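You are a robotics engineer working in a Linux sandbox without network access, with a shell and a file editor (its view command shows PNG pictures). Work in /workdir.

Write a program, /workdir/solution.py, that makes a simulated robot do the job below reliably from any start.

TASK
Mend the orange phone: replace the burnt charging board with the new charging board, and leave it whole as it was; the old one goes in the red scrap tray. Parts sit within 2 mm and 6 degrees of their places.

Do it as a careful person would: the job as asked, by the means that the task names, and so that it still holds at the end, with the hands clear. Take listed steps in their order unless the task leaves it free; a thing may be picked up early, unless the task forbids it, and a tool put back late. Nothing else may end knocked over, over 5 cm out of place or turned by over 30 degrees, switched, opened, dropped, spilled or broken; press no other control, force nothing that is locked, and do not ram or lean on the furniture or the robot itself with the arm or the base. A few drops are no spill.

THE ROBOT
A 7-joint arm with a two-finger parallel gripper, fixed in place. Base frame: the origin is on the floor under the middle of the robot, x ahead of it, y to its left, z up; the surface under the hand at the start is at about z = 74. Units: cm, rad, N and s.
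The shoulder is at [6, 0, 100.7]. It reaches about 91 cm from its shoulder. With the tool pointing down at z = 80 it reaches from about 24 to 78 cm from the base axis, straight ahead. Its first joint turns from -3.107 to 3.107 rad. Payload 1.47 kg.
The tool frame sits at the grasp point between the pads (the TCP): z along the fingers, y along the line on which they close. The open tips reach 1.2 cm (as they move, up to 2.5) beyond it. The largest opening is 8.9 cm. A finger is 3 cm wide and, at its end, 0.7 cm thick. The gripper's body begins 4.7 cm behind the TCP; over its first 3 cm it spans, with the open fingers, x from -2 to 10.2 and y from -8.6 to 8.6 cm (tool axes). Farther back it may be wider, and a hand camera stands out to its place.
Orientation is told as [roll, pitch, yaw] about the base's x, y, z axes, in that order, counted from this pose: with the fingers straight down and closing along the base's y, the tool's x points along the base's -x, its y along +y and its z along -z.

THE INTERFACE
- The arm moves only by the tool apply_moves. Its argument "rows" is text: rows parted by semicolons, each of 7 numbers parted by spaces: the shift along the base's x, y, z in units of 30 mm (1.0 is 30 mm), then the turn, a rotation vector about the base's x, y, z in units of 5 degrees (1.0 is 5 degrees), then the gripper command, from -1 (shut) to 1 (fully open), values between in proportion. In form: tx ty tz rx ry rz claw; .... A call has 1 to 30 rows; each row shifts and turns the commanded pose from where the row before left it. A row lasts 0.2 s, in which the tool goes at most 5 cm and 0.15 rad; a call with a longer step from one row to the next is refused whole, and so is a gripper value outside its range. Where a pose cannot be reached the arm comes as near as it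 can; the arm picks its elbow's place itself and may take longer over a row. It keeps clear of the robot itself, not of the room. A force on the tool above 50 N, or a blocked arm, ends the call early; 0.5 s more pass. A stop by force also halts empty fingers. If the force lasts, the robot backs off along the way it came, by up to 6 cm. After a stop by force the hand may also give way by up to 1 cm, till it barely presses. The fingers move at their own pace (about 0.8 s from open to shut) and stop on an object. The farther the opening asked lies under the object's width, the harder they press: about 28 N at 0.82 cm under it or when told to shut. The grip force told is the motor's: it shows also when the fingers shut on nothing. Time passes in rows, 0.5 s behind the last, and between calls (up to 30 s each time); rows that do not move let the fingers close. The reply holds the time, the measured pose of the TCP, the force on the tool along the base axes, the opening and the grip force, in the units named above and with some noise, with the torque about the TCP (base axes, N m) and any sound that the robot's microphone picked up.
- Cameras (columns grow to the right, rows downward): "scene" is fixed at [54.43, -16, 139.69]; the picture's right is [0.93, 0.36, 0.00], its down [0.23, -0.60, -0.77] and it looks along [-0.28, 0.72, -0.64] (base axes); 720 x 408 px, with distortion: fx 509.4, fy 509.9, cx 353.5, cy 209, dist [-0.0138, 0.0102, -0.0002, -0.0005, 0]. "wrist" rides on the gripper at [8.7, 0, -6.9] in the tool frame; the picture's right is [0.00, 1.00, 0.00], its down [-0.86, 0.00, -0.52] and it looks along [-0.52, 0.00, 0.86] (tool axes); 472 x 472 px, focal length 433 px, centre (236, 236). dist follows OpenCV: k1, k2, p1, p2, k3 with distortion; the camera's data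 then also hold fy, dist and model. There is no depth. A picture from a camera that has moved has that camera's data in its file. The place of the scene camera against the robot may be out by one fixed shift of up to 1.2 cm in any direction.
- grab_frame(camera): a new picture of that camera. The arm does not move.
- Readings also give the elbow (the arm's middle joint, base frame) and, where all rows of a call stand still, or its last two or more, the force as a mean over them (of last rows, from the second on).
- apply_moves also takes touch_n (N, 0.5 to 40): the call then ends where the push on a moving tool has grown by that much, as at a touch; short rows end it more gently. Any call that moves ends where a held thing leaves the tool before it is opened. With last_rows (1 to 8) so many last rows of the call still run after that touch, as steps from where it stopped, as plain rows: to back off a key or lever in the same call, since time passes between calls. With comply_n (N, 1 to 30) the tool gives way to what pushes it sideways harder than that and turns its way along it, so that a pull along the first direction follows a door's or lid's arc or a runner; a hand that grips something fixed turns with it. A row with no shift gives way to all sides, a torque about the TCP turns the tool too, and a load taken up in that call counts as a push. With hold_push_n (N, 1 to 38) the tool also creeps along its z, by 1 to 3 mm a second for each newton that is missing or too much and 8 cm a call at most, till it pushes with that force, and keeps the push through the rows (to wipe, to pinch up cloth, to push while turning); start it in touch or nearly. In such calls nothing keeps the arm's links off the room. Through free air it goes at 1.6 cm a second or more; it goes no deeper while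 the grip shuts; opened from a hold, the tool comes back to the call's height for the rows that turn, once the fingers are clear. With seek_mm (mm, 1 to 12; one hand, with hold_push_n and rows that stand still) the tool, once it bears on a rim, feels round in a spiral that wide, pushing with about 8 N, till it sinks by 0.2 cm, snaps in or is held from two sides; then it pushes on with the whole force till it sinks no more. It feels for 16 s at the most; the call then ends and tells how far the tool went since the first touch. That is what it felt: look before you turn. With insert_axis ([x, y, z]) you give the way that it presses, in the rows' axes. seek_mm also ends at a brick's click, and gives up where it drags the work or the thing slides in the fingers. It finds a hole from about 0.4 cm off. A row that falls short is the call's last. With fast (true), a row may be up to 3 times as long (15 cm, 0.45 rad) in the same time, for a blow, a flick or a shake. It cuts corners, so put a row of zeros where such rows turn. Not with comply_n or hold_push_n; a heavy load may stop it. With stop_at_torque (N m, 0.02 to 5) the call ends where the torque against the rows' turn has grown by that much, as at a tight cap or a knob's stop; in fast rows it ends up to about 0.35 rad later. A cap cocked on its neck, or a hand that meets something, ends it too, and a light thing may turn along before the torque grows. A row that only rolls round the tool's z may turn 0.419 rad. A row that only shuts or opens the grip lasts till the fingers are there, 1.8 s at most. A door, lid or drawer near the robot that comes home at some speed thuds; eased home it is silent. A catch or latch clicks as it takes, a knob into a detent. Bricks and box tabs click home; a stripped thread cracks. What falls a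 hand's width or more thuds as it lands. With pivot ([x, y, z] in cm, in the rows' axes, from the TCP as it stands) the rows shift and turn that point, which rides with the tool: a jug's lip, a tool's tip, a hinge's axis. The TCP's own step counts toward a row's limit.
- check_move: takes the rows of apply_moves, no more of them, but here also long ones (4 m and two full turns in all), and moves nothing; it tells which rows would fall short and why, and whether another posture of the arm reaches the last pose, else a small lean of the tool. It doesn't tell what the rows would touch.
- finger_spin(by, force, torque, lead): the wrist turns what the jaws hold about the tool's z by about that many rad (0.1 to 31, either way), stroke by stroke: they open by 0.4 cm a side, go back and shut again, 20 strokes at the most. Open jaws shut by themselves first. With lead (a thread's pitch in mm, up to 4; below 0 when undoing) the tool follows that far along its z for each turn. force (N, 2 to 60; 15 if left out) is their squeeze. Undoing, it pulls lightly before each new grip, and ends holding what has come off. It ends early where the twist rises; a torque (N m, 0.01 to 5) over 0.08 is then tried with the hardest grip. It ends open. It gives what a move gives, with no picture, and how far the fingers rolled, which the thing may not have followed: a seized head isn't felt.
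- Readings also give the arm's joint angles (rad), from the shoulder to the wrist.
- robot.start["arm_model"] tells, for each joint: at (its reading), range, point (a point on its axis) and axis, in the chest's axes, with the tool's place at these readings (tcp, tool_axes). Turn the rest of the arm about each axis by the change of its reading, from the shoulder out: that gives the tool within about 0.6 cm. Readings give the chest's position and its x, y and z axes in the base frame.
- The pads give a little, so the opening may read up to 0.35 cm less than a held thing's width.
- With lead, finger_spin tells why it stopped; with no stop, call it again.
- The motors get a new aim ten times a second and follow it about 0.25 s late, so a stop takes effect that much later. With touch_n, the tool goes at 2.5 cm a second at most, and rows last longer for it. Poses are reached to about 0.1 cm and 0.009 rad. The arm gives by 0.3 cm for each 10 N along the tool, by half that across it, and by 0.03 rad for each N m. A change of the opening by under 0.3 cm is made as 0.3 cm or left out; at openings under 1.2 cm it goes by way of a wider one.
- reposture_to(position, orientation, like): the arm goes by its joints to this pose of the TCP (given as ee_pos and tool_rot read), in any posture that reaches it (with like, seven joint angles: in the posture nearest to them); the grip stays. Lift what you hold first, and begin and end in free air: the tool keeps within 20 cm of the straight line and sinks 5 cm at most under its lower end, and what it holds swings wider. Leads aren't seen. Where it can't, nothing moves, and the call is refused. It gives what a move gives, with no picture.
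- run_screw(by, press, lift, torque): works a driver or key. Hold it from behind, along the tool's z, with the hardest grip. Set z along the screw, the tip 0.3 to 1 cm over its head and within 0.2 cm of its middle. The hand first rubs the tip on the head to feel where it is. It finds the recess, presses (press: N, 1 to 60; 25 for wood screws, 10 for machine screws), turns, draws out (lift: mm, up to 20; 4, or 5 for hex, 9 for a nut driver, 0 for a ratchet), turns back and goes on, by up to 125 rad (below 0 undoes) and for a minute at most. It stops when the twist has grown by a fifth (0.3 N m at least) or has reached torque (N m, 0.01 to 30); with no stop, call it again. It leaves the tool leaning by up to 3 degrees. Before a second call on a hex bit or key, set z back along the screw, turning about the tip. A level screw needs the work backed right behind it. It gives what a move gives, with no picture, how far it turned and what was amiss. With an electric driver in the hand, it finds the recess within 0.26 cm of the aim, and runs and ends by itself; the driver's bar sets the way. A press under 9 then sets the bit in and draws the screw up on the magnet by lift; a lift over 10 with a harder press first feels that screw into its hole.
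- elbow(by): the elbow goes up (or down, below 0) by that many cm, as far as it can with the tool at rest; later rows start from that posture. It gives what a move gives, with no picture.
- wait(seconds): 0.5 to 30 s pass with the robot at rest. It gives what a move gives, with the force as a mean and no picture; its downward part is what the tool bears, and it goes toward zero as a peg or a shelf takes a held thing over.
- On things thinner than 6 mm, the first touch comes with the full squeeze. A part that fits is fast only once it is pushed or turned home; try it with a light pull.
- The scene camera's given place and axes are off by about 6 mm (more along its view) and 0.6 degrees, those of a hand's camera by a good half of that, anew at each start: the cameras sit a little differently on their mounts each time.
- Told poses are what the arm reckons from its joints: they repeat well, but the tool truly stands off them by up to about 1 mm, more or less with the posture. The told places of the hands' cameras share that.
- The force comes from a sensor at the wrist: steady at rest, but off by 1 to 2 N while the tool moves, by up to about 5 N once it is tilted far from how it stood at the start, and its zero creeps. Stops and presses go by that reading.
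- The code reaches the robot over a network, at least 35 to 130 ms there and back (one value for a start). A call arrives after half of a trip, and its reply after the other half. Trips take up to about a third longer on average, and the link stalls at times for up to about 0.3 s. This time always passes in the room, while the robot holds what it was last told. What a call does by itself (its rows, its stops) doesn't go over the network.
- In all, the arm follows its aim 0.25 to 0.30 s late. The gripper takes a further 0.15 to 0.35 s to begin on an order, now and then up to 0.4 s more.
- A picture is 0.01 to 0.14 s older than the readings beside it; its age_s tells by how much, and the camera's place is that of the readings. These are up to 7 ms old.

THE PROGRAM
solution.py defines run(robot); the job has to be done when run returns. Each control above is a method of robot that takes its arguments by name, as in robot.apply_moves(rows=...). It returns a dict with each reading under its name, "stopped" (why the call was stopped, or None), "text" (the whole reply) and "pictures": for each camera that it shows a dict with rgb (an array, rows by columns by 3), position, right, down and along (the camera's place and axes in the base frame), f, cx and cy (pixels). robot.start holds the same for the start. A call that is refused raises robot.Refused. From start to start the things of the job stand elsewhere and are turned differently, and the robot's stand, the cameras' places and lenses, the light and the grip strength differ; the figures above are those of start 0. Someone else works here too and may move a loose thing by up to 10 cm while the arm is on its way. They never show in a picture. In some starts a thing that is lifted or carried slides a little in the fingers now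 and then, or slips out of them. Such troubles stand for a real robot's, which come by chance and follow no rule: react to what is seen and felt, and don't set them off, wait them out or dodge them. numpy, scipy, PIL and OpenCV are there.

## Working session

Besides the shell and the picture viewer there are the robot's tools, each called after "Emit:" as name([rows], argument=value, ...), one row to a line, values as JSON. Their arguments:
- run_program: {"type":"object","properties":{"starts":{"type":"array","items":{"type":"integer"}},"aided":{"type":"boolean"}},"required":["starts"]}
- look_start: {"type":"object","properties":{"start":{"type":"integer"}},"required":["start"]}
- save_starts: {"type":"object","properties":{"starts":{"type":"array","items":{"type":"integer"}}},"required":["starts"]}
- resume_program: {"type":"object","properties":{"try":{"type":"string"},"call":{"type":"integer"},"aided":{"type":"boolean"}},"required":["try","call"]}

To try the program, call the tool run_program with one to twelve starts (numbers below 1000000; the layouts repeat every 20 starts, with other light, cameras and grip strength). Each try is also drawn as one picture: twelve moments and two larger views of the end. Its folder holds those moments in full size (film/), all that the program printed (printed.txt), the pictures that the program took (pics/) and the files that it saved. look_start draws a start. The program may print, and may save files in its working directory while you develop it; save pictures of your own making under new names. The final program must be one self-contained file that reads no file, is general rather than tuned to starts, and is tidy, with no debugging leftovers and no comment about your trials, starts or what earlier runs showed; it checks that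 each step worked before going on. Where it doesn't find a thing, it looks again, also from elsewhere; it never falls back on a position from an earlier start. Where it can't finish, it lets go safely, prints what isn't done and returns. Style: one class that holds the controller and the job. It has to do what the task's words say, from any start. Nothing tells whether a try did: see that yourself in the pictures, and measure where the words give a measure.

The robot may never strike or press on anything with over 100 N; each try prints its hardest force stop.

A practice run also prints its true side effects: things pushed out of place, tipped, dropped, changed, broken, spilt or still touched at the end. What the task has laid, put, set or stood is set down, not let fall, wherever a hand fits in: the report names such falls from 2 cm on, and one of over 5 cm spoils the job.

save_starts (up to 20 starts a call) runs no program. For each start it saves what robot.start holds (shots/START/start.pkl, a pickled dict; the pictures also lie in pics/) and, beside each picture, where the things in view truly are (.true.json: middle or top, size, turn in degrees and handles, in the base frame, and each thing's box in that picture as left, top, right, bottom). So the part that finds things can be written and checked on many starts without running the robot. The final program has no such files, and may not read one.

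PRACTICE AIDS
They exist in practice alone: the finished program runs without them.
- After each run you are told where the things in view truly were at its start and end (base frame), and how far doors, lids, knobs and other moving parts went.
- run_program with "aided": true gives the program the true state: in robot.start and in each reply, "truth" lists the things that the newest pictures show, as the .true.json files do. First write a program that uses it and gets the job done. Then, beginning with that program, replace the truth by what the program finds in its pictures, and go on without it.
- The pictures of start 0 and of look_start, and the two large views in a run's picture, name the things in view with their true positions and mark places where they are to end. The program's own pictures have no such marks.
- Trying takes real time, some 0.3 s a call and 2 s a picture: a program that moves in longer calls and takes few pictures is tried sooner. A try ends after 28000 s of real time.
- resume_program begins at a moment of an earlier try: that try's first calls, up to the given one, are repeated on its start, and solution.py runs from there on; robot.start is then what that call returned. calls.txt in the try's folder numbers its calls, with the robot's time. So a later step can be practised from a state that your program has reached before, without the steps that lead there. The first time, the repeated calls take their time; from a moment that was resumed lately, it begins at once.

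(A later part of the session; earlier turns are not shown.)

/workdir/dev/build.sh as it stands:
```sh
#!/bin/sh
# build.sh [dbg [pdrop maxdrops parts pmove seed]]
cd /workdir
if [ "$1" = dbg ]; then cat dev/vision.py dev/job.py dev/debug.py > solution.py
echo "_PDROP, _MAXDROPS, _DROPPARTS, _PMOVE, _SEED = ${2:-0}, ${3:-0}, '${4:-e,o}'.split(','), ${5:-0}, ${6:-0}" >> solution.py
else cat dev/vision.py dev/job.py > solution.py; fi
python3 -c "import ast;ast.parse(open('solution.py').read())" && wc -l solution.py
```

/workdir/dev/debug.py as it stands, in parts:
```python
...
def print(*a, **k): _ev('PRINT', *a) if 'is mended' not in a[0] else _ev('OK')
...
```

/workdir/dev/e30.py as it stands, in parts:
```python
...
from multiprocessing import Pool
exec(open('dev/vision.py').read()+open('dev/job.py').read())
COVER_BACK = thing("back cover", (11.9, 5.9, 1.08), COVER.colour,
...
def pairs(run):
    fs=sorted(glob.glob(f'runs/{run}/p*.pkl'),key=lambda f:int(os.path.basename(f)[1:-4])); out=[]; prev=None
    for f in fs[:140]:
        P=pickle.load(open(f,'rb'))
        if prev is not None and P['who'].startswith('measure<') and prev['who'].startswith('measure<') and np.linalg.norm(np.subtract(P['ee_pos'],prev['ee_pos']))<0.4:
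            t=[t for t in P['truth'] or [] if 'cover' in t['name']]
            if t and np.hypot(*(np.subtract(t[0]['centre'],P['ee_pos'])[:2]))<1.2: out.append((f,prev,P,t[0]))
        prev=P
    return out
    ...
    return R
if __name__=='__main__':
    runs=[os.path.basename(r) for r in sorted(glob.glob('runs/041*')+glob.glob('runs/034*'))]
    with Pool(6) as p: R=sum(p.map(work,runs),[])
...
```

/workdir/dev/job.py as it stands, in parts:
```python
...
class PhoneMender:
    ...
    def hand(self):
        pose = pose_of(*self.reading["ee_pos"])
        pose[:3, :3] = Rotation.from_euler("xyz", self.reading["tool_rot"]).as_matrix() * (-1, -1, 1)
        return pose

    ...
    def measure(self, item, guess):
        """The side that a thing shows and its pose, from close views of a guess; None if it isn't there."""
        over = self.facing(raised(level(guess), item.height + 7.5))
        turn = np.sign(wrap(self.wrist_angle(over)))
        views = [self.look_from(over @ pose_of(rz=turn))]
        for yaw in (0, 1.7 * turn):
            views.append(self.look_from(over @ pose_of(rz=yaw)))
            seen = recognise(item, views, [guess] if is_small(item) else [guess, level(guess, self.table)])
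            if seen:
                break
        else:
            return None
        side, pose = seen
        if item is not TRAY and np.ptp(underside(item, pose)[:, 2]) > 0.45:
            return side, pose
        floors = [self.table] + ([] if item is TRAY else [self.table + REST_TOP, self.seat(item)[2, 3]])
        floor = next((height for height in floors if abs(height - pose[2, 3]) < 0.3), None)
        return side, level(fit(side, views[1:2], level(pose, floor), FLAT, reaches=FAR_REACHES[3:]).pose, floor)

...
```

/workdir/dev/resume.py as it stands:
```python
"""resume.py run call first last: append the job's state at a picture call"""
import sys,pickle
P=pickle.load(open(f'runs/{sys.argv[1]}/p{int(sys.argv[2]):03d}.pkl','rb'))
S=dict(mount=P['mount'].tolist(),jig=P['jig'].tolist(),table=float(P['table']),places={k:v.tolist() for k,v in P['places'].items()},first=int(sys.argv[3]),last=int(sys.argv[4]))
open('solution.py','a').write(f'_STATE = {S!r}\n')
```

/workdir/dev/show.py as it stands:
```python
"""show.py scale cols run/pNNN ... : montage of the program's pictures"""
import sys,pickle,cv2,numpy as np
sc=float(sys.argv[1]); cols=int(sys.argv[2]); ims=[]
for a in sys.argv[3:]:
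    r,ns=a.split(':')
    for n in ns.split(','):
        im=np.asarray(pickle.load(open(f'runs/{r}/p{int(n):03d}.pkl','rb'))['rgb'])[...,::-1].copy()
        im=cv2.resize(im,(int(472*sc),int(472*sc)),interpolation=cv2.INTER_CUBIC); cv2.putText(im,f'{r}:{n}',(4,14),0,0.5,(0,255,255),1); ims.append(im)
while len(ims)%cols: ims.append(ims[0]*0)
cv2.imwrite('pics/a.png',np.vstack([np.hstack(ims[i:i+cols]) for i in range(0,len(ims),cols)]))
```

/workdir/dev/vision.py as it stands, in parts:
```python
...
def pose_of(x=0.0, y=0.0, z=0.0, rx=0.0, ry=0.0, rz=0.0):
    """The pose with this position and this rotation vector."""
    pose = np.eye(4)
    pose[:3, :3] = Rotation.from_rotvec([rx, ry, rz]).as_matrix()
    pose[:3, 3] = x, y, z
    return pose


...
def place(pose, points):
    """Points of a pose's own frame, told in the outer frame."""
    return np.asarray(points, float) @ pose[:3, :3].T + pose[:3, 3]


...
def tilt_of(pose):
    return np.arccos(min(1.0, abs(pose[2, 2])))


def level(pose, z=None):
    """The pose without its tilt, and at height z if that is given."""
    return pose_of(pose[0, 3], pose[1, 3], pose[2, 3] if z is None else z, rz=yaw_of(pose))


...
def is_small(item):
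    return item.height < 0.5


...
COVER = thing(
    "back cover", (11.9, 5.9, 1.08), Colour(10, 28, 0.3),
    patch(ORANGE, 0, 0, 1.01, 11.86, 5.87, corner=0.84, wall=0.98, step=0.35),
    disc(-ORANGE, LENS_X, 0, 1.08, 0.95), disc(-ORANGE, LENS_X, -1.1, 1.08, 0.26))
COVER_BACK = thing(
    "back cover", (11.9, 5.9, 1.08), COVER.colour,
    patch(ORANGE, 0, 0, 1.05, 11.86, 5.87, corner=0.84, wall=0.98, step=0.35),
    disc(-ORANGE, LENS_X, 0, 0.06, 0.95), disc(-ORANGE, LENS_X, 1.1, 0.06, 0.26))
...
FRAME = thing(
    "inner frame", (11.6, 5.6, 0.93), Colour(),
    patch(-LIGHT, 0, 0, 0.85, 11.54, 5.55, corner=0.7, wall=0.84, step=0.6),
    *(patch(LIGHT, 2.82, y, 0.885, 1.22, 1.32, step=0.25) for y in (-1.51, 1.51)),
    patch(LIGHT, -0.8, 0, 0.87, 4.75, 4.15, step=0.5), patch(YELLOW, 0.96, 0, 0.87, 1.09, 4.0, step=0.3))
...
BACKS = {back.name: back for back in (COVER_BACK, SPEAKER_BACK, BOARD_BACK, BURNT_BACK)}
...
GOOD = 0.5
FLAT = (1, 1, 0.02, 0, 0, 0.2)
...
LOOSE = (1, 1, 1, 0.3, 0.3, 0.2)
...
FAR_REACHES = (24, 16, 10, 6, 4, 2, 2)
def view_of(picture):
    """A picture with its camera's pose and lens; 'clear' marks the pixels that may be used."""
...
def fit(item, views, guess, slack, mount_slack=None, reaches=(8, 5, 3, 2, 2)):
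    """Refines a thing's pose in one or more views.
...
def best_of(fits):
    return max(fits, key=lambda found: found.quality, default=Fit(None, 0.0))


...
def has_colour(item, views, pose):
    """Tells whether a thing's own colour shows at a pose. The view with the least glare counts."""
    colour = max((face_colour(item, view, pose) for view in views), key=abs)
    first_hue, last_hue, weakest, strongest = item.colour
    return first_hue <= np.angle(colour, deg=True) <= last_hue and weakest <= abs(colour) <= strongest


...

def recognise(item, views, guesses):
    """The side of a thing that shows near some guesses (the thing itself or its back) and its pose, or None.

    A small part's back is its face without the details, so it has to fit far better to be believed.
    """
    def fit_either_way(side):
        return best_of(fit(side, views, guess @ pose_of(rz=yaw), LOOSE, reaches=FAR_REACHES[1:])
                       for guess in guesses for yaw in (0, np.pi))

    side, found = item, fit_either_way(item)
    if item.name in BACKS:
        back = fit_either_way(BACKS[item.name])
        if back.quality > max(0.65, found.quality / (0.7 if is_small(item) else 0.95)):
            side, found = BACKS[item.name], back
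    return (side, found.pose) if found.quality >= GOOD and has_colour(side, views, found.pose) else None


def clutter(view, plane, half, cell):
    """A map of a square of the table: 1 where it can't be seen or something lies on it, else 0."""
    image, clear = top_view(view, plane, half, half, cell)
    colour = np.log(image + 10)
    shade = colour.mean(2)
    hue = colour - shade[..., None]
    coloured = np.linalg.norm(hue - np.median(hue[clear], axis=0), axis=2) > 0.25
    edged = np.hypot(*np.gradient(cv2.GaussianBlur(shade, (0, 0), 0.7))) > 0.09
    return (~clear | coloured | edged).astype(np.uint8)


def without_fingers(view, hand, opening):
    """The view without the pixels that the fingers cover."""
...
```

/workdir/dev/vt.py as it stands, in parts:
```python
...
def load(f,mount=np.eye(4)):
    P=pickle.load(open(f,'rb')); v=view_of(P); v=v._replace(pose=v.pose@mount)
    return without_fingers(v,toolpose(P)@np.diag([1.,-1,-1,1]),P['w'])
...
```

Emit:
run_program(starts=[417,419,414,409,413,401,403,407,412,415], aided=true)

```text
start 417: the program ran to its end; ended at 679 s after 420 calls; force stops 0; side effects: none; picture: runs/045_start417/film.png
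truly, at the start (base frame, cm): new charging board middle [50.3, 32.1, 75.3], turned 82.0 degrees; orange back cover middle [41.0, 46.7, 77.1], turned -45.0 degrees; mend scrap top [25.1, 68.9, 74.4], turned -42.0 degrees
truly, at the end (base frame, cm): inner frame middle [41.0, 46.7, 77.0], turned -45.0 degrees; orange back cover middle [41.0, 46.7, 77.1], turned -45.0 degrees; burnt charging board middle [25.2, 68.8, 74.6], turned 138.0 degrees; mend scrap top [25.1, 68.9, 74.4], turned -42.0 degrees; phone leaflet middle [59.4, 59.4, 87.3], turned -39.0 degrees; ribbed parts rest middle [56.3, 31.2, 74.5], turned -8.0 degrees; red scrap tray middle [25.1, 68.9, 75.2], turned -42.0 degrees
33 INJECT back cover [-0.9  8.1] | 40 TILTED back cover 9 [-0.4  7.   0.5] | 47 GRASP back cover turn -0 shift 0.0 lean 9 BLOCKED | 54 TILTED back cover 9 [-0.4  7.   0.5] | 61 GRASP back cover turn -0 shift 3.6 lean 9 BLOCKED | 68 TILTED back cover 9 [-0.4  7.   0.5] | 73 GRASP back cover turn 180 shift 3.6 lean 9 BLOCKED | 80 TILTED back cover 9 [-0.4  7.   0.5] | 80 PUSH back cover 0 | 89 MOVED orange back cover ([35.7, 51.4, 75.1], -50.0, 9) -> ([29.3, 46.1, 75.0], -48.0, 7) | 91 TILTED back cover 7 [-8.6  7.8  0.4] | 102 INJECT back cover [-8.  10.4] | 110 BACK back cover [-8.4  8.8  0.3] | 118 GRASP back cover turn 0 shift -0.0 lean 10 BLOCKED | FAKEMOVE loudspeaker 3.4 | FAKEMOVE back cover 2.9 | 337 GRASP back cover turn 0 shift -0.0 lean 0 BLOCKED | 351 GRASP back cover turn 0 shift 3.6 lean 0 ok | FAKEMOVE back cover 8.8 | LINEUP back  [-0.08 -0.  ] True | OK
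END babaILbuNLIbaba tries 15 felt [0.0, 0.03, 0.01, 0.02, -0.01]

start 419: the program ran to its end; ended at 632 s after 377 calls; force stops 0; side effects: none; picture: runs/045_start419/film.png
truly, at the start (base frame, cm): new charging board middle [27.9, 30.8, 75.3], turned 70.0 degrees; orange back cover middle [26.9, 46.7, 77.1], turned -45.0 degrees; mend scrap top [10.9, 68.9, 74.4], turned -42.0 degrees; ribbed parts rest middle [33.6, 28.7, 74.5], turned -20.0 degrees
truly, at the end (base frame, cm): inner frame middle [26.9, 46.7, 77.0], turned -45.0 degrees; orange back cover middle [26.9, 46.7, 77.1], turned -45.0 degrees; burnt charging board middle [11.0, 68.9, 74.6], turned 138.0 degrees; mend scrap top [11.0, 69.0, 74.4], turned -42.0 degrees; phone leaflet middle [48.5, 53.4, 87.3], turned -47.0 degrees; ribbed parts rest middle [33.6, 28.7, 74.5], turned -20.0 degrees; red scrap tray middle [11.0, 69.0, 75.2], turned -42.0 degrees
31 INJECT back cover [-1.2 11.5] | LINEUP new c [-0.08  0.  ] True | LINEUP new c [0.08 0.  ] True | LINEUP new c [ 0.   -0.08] True | FAKEMOVE loudspeaker 6.7 | 270 INJECT back cover [-0.6  7.7] | 294 GRASP back cover turn 180 shift -0.0 lean 0 BLOCKED | 307 GRASP back cover turn 0 shift 3.6 lean 0 BLOCKED | FAKEMOVE back cover 6.6 | 330 GRASP back cover turn -180 shift 3.6 lean 0 ok | OK
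END baILbuNLIbababa tries 12 felt [-0.01, 0.02, -0.01, 0.01, -0.03]

start 414: the program ran to its end; ended at 687 s after 408 calls; force stops 0; side effects: none; picture: runs/045_start414/film.png
truly, at the start (base frame, cm): new charging board middle [43.3, 30.8, 75.3], turned 57.0 degrees; orange back cover middle [33.9, 39.6, 77.1], turned -45.0 degrees; mend scrap top [18.0, 61.9, 74.4], turned -42.0 degrees; red scrap tray middle [18.0, 61.9, 75.2], turned -42.0 degrees
truly, at the end (base frame, cm): inner frame middle [33.9, 39.6, 77.0], turned -45.0 degrees; orange back cover middle [33.9, 39.6, 77.1], turned -45.0 degrees; burnt charging board middle [18.1, 61.8, 74.6], turned 138.0 degrees; phone leaflet middle [46.5, 58.2, 87.3], turned -48.0 degrees; ribbed parts rest middle [48.4, 27.6, 74.5], turned -33.0 degrees; red scrap tray middle [18.0, 61.9, 75.2], turned -42.0 degrees
31 INJECT back cover [-0.9  8.1] | 40 TILTED back cover 26 [0.1 5.5 1.4] | 51 STOP set_fingers<work_through None [28.95, 44.9, 78.11] row 1 SLIP th | 58 TILTED back cover 26 [0.2 5.4 1.3] | 68 GRASP back cover turn -0 shift 3.6 lean 26 BLOCKED | 75 TILTED back cover 26 [0.1 5.4 1.3] | 83 GRASP back cover turn 180 shift 3.6 lean 26 ok | 86 INJECT back cover [-13.2  -2.3] | 93 TILTED back cover 5 [-12.5   2.1   0.6] | 107 MOVED orange back cover ([23.6, 32.3, 75.0], -116.0, 5) -> ([23.9, 32.8, 75.0], -117.0, 6) | 109 TILTED back cover 6 [-11.8   2.3   0.5] | FAKEMOVE inner frame 8.3 | 324 GRASP back cover turn 0 shift -0.0 lean 0 BLOCKED | 328 MOVED orange back cover ([25.0, 46.8, 74.5], -45.0, 0) -> ([29.7, 49.0, 74.5], -47.0, 0) | 345 GRASP back cover turn -180 shift 0.0 lean 0 BLOCKED | 359 GRASP back cover turn 0 shift 3.6 lean 0 ok | OK
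END bababaILbuNLIbaba tries 16 felt [0.0, 0.01, 0.01, 0.0, -0.01]

start 409: the program ran to its end; ended at 704 s after 432 calls; force stops 0; side effects: none; picture: runs/045_start409/film.png
truly, at the start (base frame, cm): new charging board middle [45.2, 37.8, 75.3], turned 64.0 degrees; orange back cover middle [33.9, 46.7, 77.1], turned -45.0 degrees; mend scrap top [18.0, 68.9, 74.4], turned -42.0 degrees; red scrap tray middle [18.0, 68.9, 75.2], turned -42.0 degrees
truly, at the end (base frame, cm): inner frame middle [33.9, 46.7, 77.0], turned -45.0 degrees; orange back cover middle [33.9, 46.7, 77.1], turned -45.0 degrees; burnt charging board middle [18.1, 68.9, 74.6], turned 138.0 degrees; mend scrap top [18.0, 69.0, 74.4], turned -42.0 degrees; phone leaflet middle [46.3, 67.2, 87.3], turned -50.0 degrees; ribbed parts rest middle [50.6, 35.2, 74.5], turned -26.0 degrees; red scrap tray middle [18.0, 69.0, 75.2], turned -42.0 degrees
33 INJECT back cover [-0.4  4.6] | 40 TILTED back cover 36 [-0.1  4.   2. ] | 40 PUSH back cover 0 | 49 MOVED orange back cover ([30.7, 49.6, 76.4], -39.0, 36) -> ([30.5, 49.0, 76.4], -38.0, 36) | 59 TILTED back cover 36 [-0.8  3.8  2. ] | 59 PUSH back cover 0 | 78 TILTED back cover 36 [-0.8  3.7  2. ] | 78 PUSH back cover 1 | FAKEMOVE back cover 3.8 | 87 MOVED orange back cover ([30.5, 49.0, 76.4], -38.0, 36) -> ([28.1, 50.3, 75.1], -38.0, 10) | 97 TILTED back cover 10 [-1.6  6.5  0.6] | 102 GRASP back cover turn 0 shift 0.0 lean 10 BLOCKED | 109 TILTED back cover 10 [-1.6  6.5  0.6] | 116 GRASP back cover turn 0 shift 3.6 lean 10 BLOCKED | 123 TILTED back cover 10 [-1.6  6.6  0.6] | 128 GRASP back cover turn 0 shift -3.6 lean 10 BLOCKED | 135 TILTED back cover 10 [-1.6  6.5  0.6] | 135 PUSH back cover 0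 | 143 MOVED orange back cover ([28.1, 50.3, 75.1], -38.0, 10) -> ([22.7, 44.2, 75.0], -38.0, 6) | 145 TILTED back cover 6 [-9.7  6.1  0.5] | FAKEMOVE inner frame 1.7 | FAKEMOVE scrap tray 5.1 | 382 INJECT back cover [-0.9 13. ] | OK
END babaILbuNLIbaba tries 13 felt [0.06, -0.02, -0.04, -0.03, -0.05]

start 413: the program ran to its end; ended at 591 s after 367 calls; force stops 0; side effects: none; picture: runs/045_start413/film.png
truly, at the start (base frame, cm): new charging board middle [34.1, 33.0, 75.3], turned 69.0 degrees; orange back cover middle [30.4, 43.1, 77.1], turned -45.0 degrees; mend scrap top [14.5, 65.4, 74.4], turned -42.0 degrees; ribbed parts rest middle [39.7, 30.8, 74.5], turned -21.0 degrees
truly, at the end (base frame, cm): inner frame middle [30.4, 43.1, 77.0], turned -45.0 degrees; orange back cover middle [30.4, 43.1, 77.1], turned -45.0 degrees; burnt charging board middle [14.5, 65.3, 74.6], turned 138.0 degrees; mend scrap top [14.5, 65.4, 74.4], turned -42.0 degrees; ribbed parts rest middle [39.7, 30.8, 74.5], turned -21.0 degrees; phone leaflet middle [49.0, 60.0, 87.3], turned -45.0 degrees; red scrap tray middle [14.5, 65.4, 75.2], turned -42.0 degrees
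31 INJECT back cover [-1.  11.5] | FAKEMOVE inner frame 5.2 | 114 STOP travel<set_down<lay_in_tray<flip<work_through burnt [20.48, 53.29, 80.1] row 14 SLIP t | 130 BACK burnt [ 0.8 13.6  1.1] | 130 TILTED burnt 180 [ 0.8 13.6  1.1] | 152 BACK burnt [ 4.3 27.   0.5] | 152 TILTED burnt 180 [ 4.3 27.   0.5] | FAKEMOVE scrap tray 7.8 | 212 MOVED loudspeaker ([21.7, 36.0, 74.2], -45.0, 0) -> ([15.1, 32.2, 74.2], -36.0, 0) | FAKEMOVE back cover 7.6 | 306 INJECT back cover [-0.1 -0.1] | 313 TILTED back cover 11 [-0.1  0.3  3.4] | 321 GRASP back cover turn -1 shift 0.0 lean 10 ok | OK
END baILbubuNLIbababa tries 12 felt [0.01, 0.01, -0.03, 0.0, 0.01]

start 401: the program ran to its end; ended at 462 s after 308 calls; force stops 0; side effects: none; picture: runs/045_start401/film.png
truly, at the start (base frame, cm): new charging board middle [44.1, -5.6, 75.3], turned 19.0 degrees; orange back cover middle [47.0, 4.0, 77.1], turned -90.0 degrees; mend scrap top [51.5, 31.0, 74.4], turned -87.0 degrees; red scrap tray middle [51.5, 31.0, 75.2], turned -87.0 degrees
truly, at the end (base frame, cm): inner frame middle [47.0, 4.0, 77.0], turned -90.0 degrees; orange back cover middle [47.0, 4.0, 77.1], turned -90.0 degrees; ribbed parts rest middle [46.1, -11.3, 74.5], turned -71.0 degrees; phone leaflet middle [70.7, 2.0, 87.3], turned -93.0 degrees; red scrap tray middle [51.5, 31.0, 75.2], turned -87.0 degrees
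32 INJECT back cover [-0.2  2.3] | 59 INJECT back cover [-1.  11.5] | FAKEMOVE loudspeaker 8.8 | LINEUP new c [-0.08  0.  ] True | OK
END babaILbuNLIba tries 9 felt [0.02, 0.02, -0.01, 0.0, -0.01]

start 403: the program ran to its end; ended at 592 s after 372 calls; force stops 0; side effects: none; picture: runs/045_start403/film.png
truly, at the start (base frame, cm): new charging board middle [33.0, 26.8, 75.3], turned 54.0 degrees; orange back cover middle [30.4, 43.1, 77.1], turned -45.0 degrees; mend scrap top [14.5, 65.4, 74.4], turned -42.0 degrees; ribbed parts rest middle [37.9, 23.3, 74.5], turned -36.0 degrees; phone leaflet middle [45.0, 59.1, 87.3], turned -47.0 degrees
truly, at the end (base frame, cm): inner frame middle [30.4, 43.1, 77.0], turned -45.0 degrees; orange back cover middle [30.4, 43.1, 77.1], turned -45.0 degrees; burnt charging board middle [14.5, 65.3, 74.6], turned 138.0 degrees; mend scrap top [14.5, 65.4, 74.4], turned -42.0 degrees; phone leaflet middle [45.0, 59.1, 87.3], turned -47.0 degrees; ribbed parts rest middle [37.9, 23.3, 74.5], turned -36.0 degrees; red scrap tray middle [14.5, 65.4, 75.2], turned -42.0 degrees
238 INJECT back cover [-0.1  0.1] | 253 TILTED back cover 16 [-0.1  2.2  3.1] | 260 GRASP back cover turn -1 shift 0.0 lean 16 ok | 263 INJECT back cover [-0.5  6.2] | 279 TILTED back cover 10 [0.7 6.9 0.5] | 285 GRASP back cover turn 0 shift 0.0 lean 10 BLOCKED | 292 TILTED back cover 10 [0.7 6.9 0.5] | 298 GRASP back cover turn 0 shift 3.6 lean 10 BLOCKED | 305 TILTED back cover 10 [0.7 6.8 0.5] | 313 GRASP back cover turn -180 shift 3.6 lean 10 BLOCKED | 320 TILTED back cover 10 [0.7 6.9 0.5] | 320 PUSH back cover 0 | 328 MOVED orange back cover ([26.0, 48.6, 75.1], -42.0, 10) -> ([20.2, 42.7, 75.0], -42.0, 7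) | 330 TILTED back cover 7 [-7.5  6.8  0.5] | OK
END baILbuNLIbababa tries 13 felt [0.01, 0.03, 0.0, 0.02, 0.01]

start 407: the program ran to its end; ended at 660 s after 426 calls; force stops 0; side effects: none; picture: runs/045_start407/film.png
truly, at the start (base frame, cm): new charging board middle [43.4, 1.2, 75.3], turned 39.0 degrees; orange back cover middle [47.0, 14.0, 77.1], turned -90.0 degrees; mend scrap top [51.5, 41.0, 74.4], turned -87.0 degrees; red scrap tray middle [51.5, 41.0, 75.2], turned -87.0 degrees
truly, at the end (base frame, cm): inner frame middle [47.0, 14.0, 77.0], turned -90.0 degrees; orange back cover middle [47.0, 14.0, 77.1], turned -90.0 degrees; burnt charging board middle [51.5, 40.9, 74.6], turned 93.0 degrees; mend scrap top [51.5, 41.0, 74.4], turned -87.0 degrees; phone leaflet middle [70.5, 11.9, 87.3], turned -94.0 degrees; ribbed parts rest middle [47.2, -3.5, 74.5], turned -51.0 degrees; red scrap tray middle [51.5, 41.0, 75.2], turned -87.0 degrees
31 INJECT back cover [-0.2  2.3] | 57 INJECT back cover [-0.7  8. ] | 72 TILTED back cover 36 [-1.5  4.6  1.8] | 72 PUSH back cover 0 | 91 TILTED back cover 36 [-1.5  4.6  1.8] | 91 PUSH back cover 1 | 100 MOVED orange back cover ([45.5, 18.9, 76.2], -87.0, 36) -> ([45.3, 20.7, 75.1], -90.0, 11) | 110 TILTED back cover 11 [-1.7  6.6  0.5] | 115 GRASP back cover turn 0 shift 0.0 lean 11 BLOCKED | 122 TILTED back cover 11 [-1.7  6.6  0.5] | 127 GRASP back cover turn 0 shift 3.6 lean 11 BLOCKED | 134 TILTED back cover 11 [-1.7  6.6  0.5] | 139 GRASP back cover turn 0 shift -3.6 lean 11 BLOCKED | 146 TILTED back cover 11 [-1.7  6.6  0.5] | 146 PUSH back cover 0 | 155 MOVED orange back cover ([45.3, 20.7, 75.1], -90.0, 11) -> ([36.7, 21.0, 75.0], -89.0, 6) | 157 TILTED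 back cover 6 [-10.3   6.9   0.5] | FAKEMOVE back cover 1.2 | FAKEMOVE back cover 9.1 | 194 MOVED orange back cover ([46.0, 29.8, 74.5], -90.0, 0) -> ([46.1, 30.6, 74.5], -90.0, 0) | OK
END bababaILbuNLIba tries 14 felt [-0.05, 0.04, 0.02, 0.01, 0.02]

start 412: the program ran to its end; ended at 579 s after 382 calls; force stops 0; side effects: none; picture: runs/045_start412/film.png
truly, at the start (base frame, cm): new charging board middle [40.5, -10.6, 75.3], turned -3.0 degrees; inner frame middle [47.0, 4.0, 77.0], turned -90.0 degrees; orange back cover middle [47.0, 4.0, 77.1], turned -90.0 degrees; mend scrap top [51.5, 31.0, 74.4], turned -87.0 degrees; phone leaflet middle [66.9, -3.7, 87.3], turned -86.0 degrees; ribbed parts rest middle [40.2, -16.6, 74.5], turned -93.0 degrees; red scrap tray middle [51.5, 31.0, 75.2], turned -87.0 degrees
truly, at the end (base frame, cm): inner frame middle [47.0, 4.0, 77.0], turned -90.0 degrees; orange back cover middle [47.0, 4.0, 77.1], turned -90.0 degrees; burnt charging board middle [51.3, 31.0, 74.6], turned 92.0 degrees; mend scrap top [51.5, 31.0, 74.4], turned -87.0 degrees; phone leaflet middle [66.9, -3.7, 87.3], turned -86.0 degrees; ribbed parts rest middle [40.2, -16.6, 74.5], turned -93.0 degrees; red scrap tray middle [51.5, 31.0, 75.2], turned -87.0 degrees
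31 INJECT back cover [-0.6  5.9] | 46 TILTED back cover 7 [0.1 7.9 0.5] | 58 INJECT back cover [-5.6  9.5] | FAKEMOVE scrap tray 9.5 | 234 STOP lift<lift<work_through inner frame [40.12, 22.34, 79.36] row 11 SLIP t | FAKEMOVE back cover 9.6 | 290 GRASP back cover turn 0 shift 0.0 lean 0 BLOCKED | FAKEMOVE back cover 5.6 | 311 GRASP back cover turn 0 shift 3.6 lean 0 BLOCKED | 324 GRASP back cover turn 0 shift -3.6 lean 0 BLOCKED | 330 PUSH back cover 0 | FAKEMOVE back cover 3.9 | 338 MOVED orange back cover ([43.0, 13.3, 74.5], -98.0, 0) -> ([36.2, 14.3, 74.5], -98.0, 0) | OK
END babaILbuNLIIba tries 13 felt [-0.03, 0.04, 0.01, 0.04, -0.02]

start 415: the program ran to its end; ended at 790 s after 487 calls; force stops 0; side effects: none; picture: runs/045_start415/film.png
truly, at the start (base frame, cm): new charging board middle [46.5, 22.1, 75.3], turned 80.0 degrees; orange back cover middle [37.5, 36.1, 77.1], turned -45.0 degrees; mend scrap top [21.6, 58.3, 74.4], turned -42.0 degrees; ribbed parts rest middle [52.4, 21.0, 74.5], turned -10.0 degrees; phone leaflet middle [51.8, 52.8, 87.3], turned -41.0 degrees
truly, at the end (base frame, cm): inner frame middle [37.5, 36.1, 77.0], turned -45.0 degrees; orange back cover middle [37.5, 36.1, 77.1], turned -45.0 degrees; burnt charging board middle [21.4, 58.3, 74.6], turned 138.0 degrees; mend scrap top [21.6, 58.4, 74.4], turned -42.0 degrees; phone leaflet middle [51.8, 52.8, 87.3], turned -41.0 degrees; ribbed parts rest middle [52.4, 21.0, 74.5], turned -10.0 degrees; red scrap tray middle [21.6, 58.4, 75.2], turned -42.0 degrees
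31 INJECT back cover [-0.6  7.9] | 38 TILTED back cover 13 [-0.2  6.1  0.7] | 44 GRASP back cover turn 0 shift 0.0 lean 13 BLOCKED | 51 TILTED back cover 13 [-0.2  6.1  0.7] | 57 GRASP back cover turn 0 shift 3.6 lean 13 BLOCKED | 64 TILTED back cover 13 [-0.2  6.1  0.6] | 72 GRASP back cover turn -180 shift 3.6 lean 13 BLOCKED | 79 TILTED back cover 13 [-0.2  6.1  0.6] | 79 PUSH back cover 0 | 87 MOVED orange back cover ([32.9, 40.3, 75.2], -45.0, 13) -> ([26.4, 35.2, 75.0], -47.0, 7) | 89 TILTED back cover 7 [-8.4  7.1  0.5] | FAKEMOVE loudspeaker 1.6 | FAKEMOVE scrap tray 9.9 | FAKEMOVE loudspeaker 2.4 | 321 INJECT back cover [-0. -0.] | 336 TILTED back cover 36 [-0.1  3.8  2. ] | 336 PUSH back cover 0 | 345 MOVED orange back cover ([34.4, 38.9, 76.4], -39.0, 36) -> ([33.7, 38.3, 76.4], -37.0, 36) | 355 TILTED back cover 36 [-1.   3.9  1.9] | 355 PUSH back cover 0 | FAKEMOVE back cover 2.4 | 375 TILTED back cover 36 [-1.3  3.9  2. ] | 375 PUSH back cover 1 | 384 MOVED orange back cover ([33.6, 38.1, 76.4], -37.0, 36) -> ([31.4, 39.3, 75.2], -38.0, 10) | 394 TILTED back cover 10 [-2.   6.4  0.6] | 399 GRASP back cover turn 0 shift 0.0 lean 11 BLOCKED | 406 TILTED back cover 10 [-2.   6.4  0.6] | 413 GRASP back cover turn 0 shift 3.6 lean 11 BLOCKED | 420 TILTED back cover 10 [-2.   6.4  0.6] | 425 GRASP back cover turn 0 shift -3.6 lean 11 BLOCKED | 432 TILTED back cover 10 [-2.   6.4  0.6] | 432 PUSH back cover 0 | 441 MOVED orange back cover ([31.4, 39.3, 75.2], -38.0, 10) -> ([26.2, 32.2, 75.0], -32.0, 6) | 443 TILTED back cover 6 [-10.6   5.1   0.5] | OK
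END babaILbuNLIbaba tries 16 felt [0.0, 0.04, 0.02, 0.04, 0.01]
```

```bash
cd /workdir && dev/build.sh; sed -n '/^108 PIC/,/^111 /p;/^122 PIC/,/^126 /p' runs/045_start417/log.txt | cut -c1-170; python3 dev/show.py 0.68 4 045_start417:108,110,122,124
```

```text
1076 solution.py
108 PIC measure<locate<locate<work_through
        TRUE orange back cover [28.9, 47.0, 74.5] -48.0 0 [74.0, 75.1]
109 t191 travel<measure<locate<locate<work_through [27.98, 48.41, 87.62] tip 86.41 F [-0.1, 0.2, 0.0] w 8.88 ff 0.0 q7 0.4  
110 PIC measure<locate<locate<work_through
   fit best_of<fit_either_way<recognise<measure<locate back cover: [28.95 46.83 74.15] yaw 41.8 tilt 12.0 q 0.63 
   fit best_of<fit_either_way<recognise<measure<locate back cover: [28.84 47.22 76.95] yaw -141.2 tilt 42.6 q 0.33 
   fit best_of<fit_either_way<recognise<measure<locate back cover: [28.20 47.64 73.94] yaw 46.3 tilt 6.8 q 0.16 
   fit best_of<fit_either_way<recognise<measure<locate back cover: [27.65 48.40 74.04] yaw -138.0 tilt 1.3 q 0.15 
   fit best_of<fit_either_way<recognise<measure<locate back cover (back): [28.83 46.95 74.29] yaw 41.9 tilt 10.4 q 0.69 
   fit best_of<fit_either_way<recognise<measure<locate back cover (back): [28.73 47.50 77.20] yaw -147.2 tilt 33.7 q 0.28 
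   fit best_of<fit_either_way<recognise<measure<locate back cover (back): [27.91 48.11 74.48] yaw 46.9 tilt 9.0 q 0.16 
   fit best_of<fit_either_way<recognise<measure<locate back cover (back): [27.91 48.03 74.16] yaw -133.0 tilt 8.0 q 0.13 
EVENT 110 BACK back cover [-8.4  8.8  0.3]
   LOCATED back cover rel [-8.4   8.82  0.29] [28.83 46.95 74.29] yaw 41.9 tilt 10.4 err [-0.   -0.13  0.32] dyaw -0.1 true tilt 0
111 t193 travel<free_spot<work_through [33.88, 53.87, 100.99] tip 99.76 F [-0.1, 0.0, -0.5] w 8.83 ff 0.1 q7 0.3  Traceback (most recent call last):
  File "/workdir/dev/show.py", line 7, in <module>
    im=np.asarray(pickle.load(open(f'runs/{r}/p{int(n):03d}.pkl','rb'))['rgb'])[...,::-1].copy()
                              ~~~~^^^^^^^^^^^^^^^^^^^^^^^^^^^^^^^^^^^^
FileNotFoundError: [Errno 2] No such file or directory: 'runs/045_start417/p122.pkl'
```

View /workdir/pics/a.png

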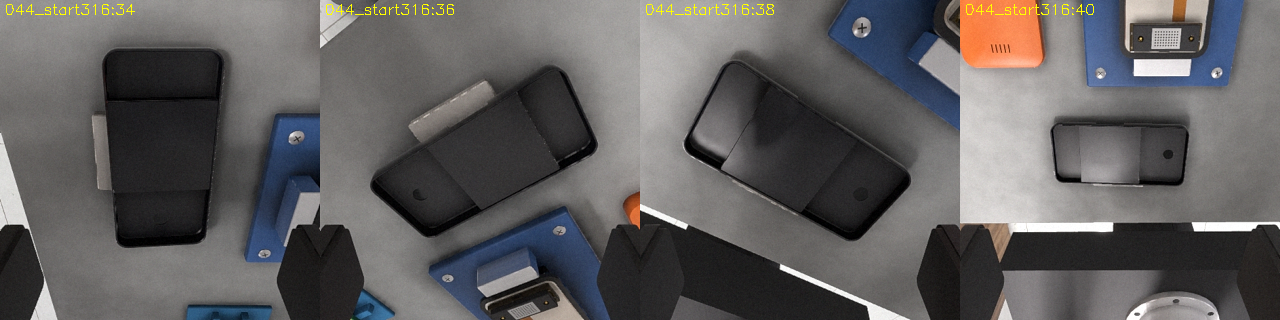

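```bash
cd /workdir && python3 - <<'E'
p='dev/vision.py'; s=open(p).read()
old=s[s.index('def recognise('):s.index('def clutter(')]
new='''def fit_loosely(item, views, guess, table):
    """Fits a thing near a rough guess, either way round; a large one is then also tried as lying flat on the table."""
    def fits_from(pose):
        return [fit(item, views, pose @ pose_of(rz=yaw), LOOSE, reaches=FAR_REACHES[1:]) for yaw in (0, np.pi)]

    found = best_of(fits_from(guess))
    return found if is_small(item) else best_of([found] + fits_from(level(found.pose, table)))


def recognise(item, views, guess, table):
    """The side of a thing that shows near a guess (the thing itself or its back) and its pose, or None.

    A small part's back is its face without the details, so it has to fit far better to be believed.
    """
    side, found = item, fit_loosely(item, views, guess, table)
    if item.name in BACKS:
        back = fit_loosely(BACKS[item.name], views, guess, table)
        if back.quality > max(0.65, found.quality / (0.7 if is_small(item) else 0.95)):
            side, found = BACKS[item.name], back
    return (side, found.pose) if found.quality >= GOOD and has_colour(side, views, found.pose) else None


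'''
s=s.replace(old,new)
open(p,'w').write(s)
p='dev/job.py'; s=open(p).read()
s=s.replace("recognise(item, views, [guess] if is_small(item) else [guess, level(guess, self.table)])","recognise(item, views, guess, self.table)")
open(p,'w').write(s)
E
awk 'length>120{print FILENAME": "FNR": "length}' dev/vision.py dev/job.py
cat > dev/e31.py <<'E'
import sys,pickle,glob,os,numpy as np
from multiprocessing import Pool
exec(open('dev/vision.py').read()+open('dev/job.py').read())
def V(P):
    v=view_of(P); h=pose_of(*P['ee_pos']); h[:3,:3]=Rotation.from_euler('xyz',P['tool_rot']).as_matrix()*(-1,-1,1)
    return without_fingers(v._replace(pose=v.pose@P['mount']),h,P['w'])
def work(run):
    fs=sorted(glob.glob(f'runs/{run}/p*.pkl'),key=lambda f:int(os.path.basename(f)[1:-4])); R=[]; prev=None
    for f in fs[:130]:
        P=pickle.load(open(f,'rb'))
        if prev is not None and P['who'].startswith('measure<') and prev['who'].startswith('measure<') and np.linalg.norm(np.subtract(P['ee_pos'],prev['ee_pos']))<0.4:
            for item in (COVER,FRAME):
                g=P['places'][item.name]; t=[t for t in P['truth'] or [] if item.name in t['name']]
                if t and np.linalg.norm(g[:3,3]+(0,0,item.height+7.5)-P['ee_pos'])<0.3 and (item is COVER or np.linalg.norm(P['places'][COVER.name][:2,3]-g[:2,3])>1):
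                    t=t[0]; seen=recognise(item,[V(prev),V(P)],g,P['table'])
                    if seen is None: R.append((f,item.name,'none',round(float(np.linalg.norm(g[:2,3]-t['centre'][:2])),1))); continue
                    err=np.abs(place(seen[1],(0,0,item.height/2))-t['centre']).max(); dt=abs(np.degrees(tilt_of(seen[1]))-min(t['tilt'],180-t['tilt']))
                    R.append((f,item.name,'ok' if (seen[0] is not item)==(t['tilt']>90) and err<0.3 and dt<4 else 'BAD',seen[0] is not item,t['tilt'],round(float(err),2),round(float(dt),1)))
        prev=P
    return R
if __name__=='__main__':
    runs=[os.path.basename(r) for r in sorted(glob.glob('runs/041*')+glob.glob('runs/043*')+glob.glob('runs/045*')+glob.glob('runs/034*'))]
    with Pool(6) as p: R=sum(p.map(work,runs),[])
    for r in R:
        if r[2]=='BAD': print(r)
    print('none at',sorted(r[3] for r in R if r[2]=='none'))
    print(sum(r[2]=='ok' for r in R),'ok of',len(R),'backs',sum(r[2]=='ok' and r[3] for r in R))
E
time OMP_NUM_THREADS=1 python3 dev/e31.py
```

```text
('runs/041_start319/p497.pkl', 'back cover', 'BAD', True, 180, 0.33, 7.8)
('runs/041_start319/p555.pkl', 'back cover', 'BAD', True, 180, 0.32, 7.3)
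('runs/041_start319/p572.pkl', 'back cover', 'BAD', True, 180, 0.26, 6.4)
('runs/041_start500009/p039.pkl', 'back cover', 'BAD', True, 31, 0.09, 0.4)
('runs/045_start407/p102.pkl', 'back cover', 'BAD', True, 11, 0.2, 3.6)
('runs/045_start414/p040.pkl', 'back cover', 'BAD', True, 26, 0.09, 1.0)
('runs/045_start414/p093.pkl', 'back cover', 'BAD', False, 5, 0.14, 9.6)
none at [1.0, 1.2, 1.2, 1.2, 1.3, 1.3, 1.5, 1.5, 1.5, 1.6, 1.6, 1.7, 1.7, 1.7, 1.7, 1.8, 1.8, 1.8, 1.8, 1.8, 2.0, 2.0, 2.0, 2.0, 2.0, 2.0, 2.0, 2.0, 2.1, 2.1, 2.1, 2.1, 2.1, 2.1, 2.1, 2.1, 2.1, 2.1, 2.1, 2.1, 2.2, 2.2, 2.2, 2.2, 2.2, 2.2, 2.3, 2.3, 2.3, 2.3, 2.3, 2.3, 2.3, 2.3, 2.4, 2.4, 2.4, 2.5, 2.5, 2.5, 2.5, 2.5, 2.5, 2.6, 2.6, 2.8, 2.8, 3.0, 3.0, 3.0, 3.0, 3.1, 3.1, 3.1, 3.1, 3.2, 3.2, 3.2, 3.2, 3.5, 3.5, 3.9, 3.9, 4.2, 4.2, 4.2, 4.2, 4.3, 4.3, 4.5, 4.5, 4.5, 4.5, 4.5, 4.5, 4.5, 4.5, 4.8, 4.8, 4.9, 4.9, 5.1, 5.1, 5.1, 5.2, 5.2, 5.5, 5.5, 5.6, 5.6, 6.2, 6.2, 6.5, 6.5, 6.6, 6.6, 6.6, 6.6, 7.3, 7.3, 7.5, 7.5, 7.5, 7.5, 7.6, 7.6, 7.7, 7.7, 7.8, 7.8, 7.9, 7.9, 8.1, 8.1, 8.2, 8.2, 8.3, 8.3, 8.4, 8.4, 8.4, 8.4, 8.5, 8.5, 8.6, 8.6, 8.8, 8.8, 8.9, 8.9, 9.1, 9.1, 9.1, 9.1, 9.1, 9.1, 9.1, 9.4, 9.4, 9.4, 9.4, 9.6, 9.6, 10.9, 10.9]
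335 ok of 507 backs 36
real	0m28.306s
user	0m53.262s
sys	0m2.082s
```

```bash
cd /workdir && python3 - <<'E'
p='dev/vision.py'; s=open(p).read()
old=s[s.index('def fit_loosely('):s.index('def recognise(')]
new='''def fit_loosely(item, views, guess, table):
    """Fits a thing near a rough guess, either way round; a large one is then also tried as lying flat on the table."""
    def either_way(pose, slack):
        return best_of(fit(item, views, pose @ pose_of(rz=yaw), slack, reaches=FAR_REACHES[1:]) for yaw in (0, np.pi))

    found = either_way(guess, LOOSE)
    return found if is_small(item) else best_of([found, either_way(level(found.pose, table), FLAT)])


'''
s=s.replace(old,new)
open(p,'w').write(s)
E
awk 'length>120{print FILENAME": "FNR": "length}' dev/vision.py dev/job.py; OMP_NUM_THREADS=1 python3 dev/e31.py | grep -v "^none"; python3 - <<'E'
import sys; sys.argv=['x']
exec(open('/workdir/dev/e31.py').read().split("if __name__")[0])
for run,a,b in (('041_start500009',37,39),('045_start414',38,40),('045_start407',100,102),('045_start414',91,93),('041_start319',495,497),('045_start417',108,110)):
    A,B=(pickle.load(open(f'runs/{run}/p{n:03d}.pkl','rb')) for n in (a,b)); g=B['places'][COVER.name]
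    print(run,b,[(round(float(F.quality),2),round(float(np.degrees(tilt_of(F.pose))))) for F in (fit_loosely(s,[V(A),V(B)],g,B['table']) for s in (COVER,COVER_BACK))])
E
```

```text
('runs/041_start500009/p039.pkl', 'back cover', 'BAD', False, 31, 0.32, 15.6)
('runs/045_start414/p109.pkl', 'back cover', 'BAD', False, 6, 0.34, 10.4)
327 ok of 507 backs 39
041_start500009 39 [(0.5, 15), (0.56, 4)]
045_start414 40 [(0.2, 9), (0.38, 1)]
045_start407 102 [(0.2, 12), (0.33, 0)]
045_start414 93 [(0.46, 0), (0.48, 0)]
041_start319 497 [(0.71, 0), (0.93, 0)]
045_start417 110 [(0.93, 0), (0.72, 0)]
```

```bash
cd /workdir && dev/build.sh; cp solution.py dev/solution_v8_plain.py; dev/build.sh dbg; python3 dev/resume.py 041_start319 46 0 7; grep -n "^3[0-8] " runs/041_start319/log.txt | cut -c1-120
```

```text
1081 solution.py
1232 solution.py
41:30 t46 lift<lift<work_through [26.86, 46.58, 80.81] tip 78.71 F [0.0, 0.0, -0.3] w 5.95 ff 24.9 q7 0.5 pop 
42:31 t48 travel<set_down<lay_aside<flip<work_through [19.74, 52.56, 80.86] tip 79.05 F [0.2, 0.2, 0.0] w 7.15 ff 0.1 q7
44:32 t49 set_fingers<travel<set_down<lay_aside<flip [19.71, 52.55, 80.83] tip 78.56 F [0.2, 0.1, -0.2] w 4.97 ff 0.1 q7
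45:33 t51 set_fingers<withdraw<let_go<work_through [19.71, 52.55, 80.84] tip 79.13 F [0.1, 0.0, 0.1] w 7.49 ff 0.1 q7 0.
46:34 t52 withdraw<let_go<work_through [19.71, 52.53, 81.99] tip 80.28 F [0.0, 0.2, -0.2] w 7.49 ff 0.1 q7 0.6  
47:35 t54 travel<measure<locate<locate<work_through [19.67, 52.48, 87.14] tip 85.93 F [-0.4, 0.5, 0.0] w 8.89 ff 0.0 q7 
48:36 PIC measure<locate<locate<work_through
51:37 t56 travel<measure<locate<locate<work_through [19.66, 52.51, 87.14] tip 85.93 F [-0.3, 1.1, -0.3] w 8.89 ff 0.0 q7
52:38 PIC measure<locate<locate<work_through
```

Emit:
resume_program(try="041_start319", call=35, aided=true)

```text
start 319: the program ran to its end; ended at 459 s after 259 calls; force stops 0; side effects: none; picture: runs/046_start319/film.png
truly, at the start (base frame, cm): new charging board middle [27.9, 30.8, 75.3], turned 70.0 degrees; orange back cover middle [26.9, 46.7, 77.1], turned -45.0 degrees; ribbed parts rest middle [33.6, 28.7, 74.5], turned -20.0 degrees; phone leaflet middle [48.5, 53.4, 87.3], turned -47.0 degrees
truly, at the end (base frame, cm): inner frame middle [26.9, 46.7, 77.0], turned -45.0 degrees; orange back cover middle [26.9, 46.7, 77.1], turned -45.0 degrees; phone leaflet middle [48.5, 53.4, 87.3], turned -47.0 degrees; ribbed parts rest middle [33.6, 28.7, 74.5], turned -20.0 degrees; red scrap tray middle [10.9, 69.0, 75.2], turned -42.0 degrees
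12 BACK back cover [ 0.4 14.6  0. ] | 12 TILTED back cover 180 [ 0.4 14.6  0. ] | 24 TURN back cover [-15.    0.7] | OK
END babaILbuNLIba tries 8 felt [0.01, -0.02, -0.01, -0.02]
```

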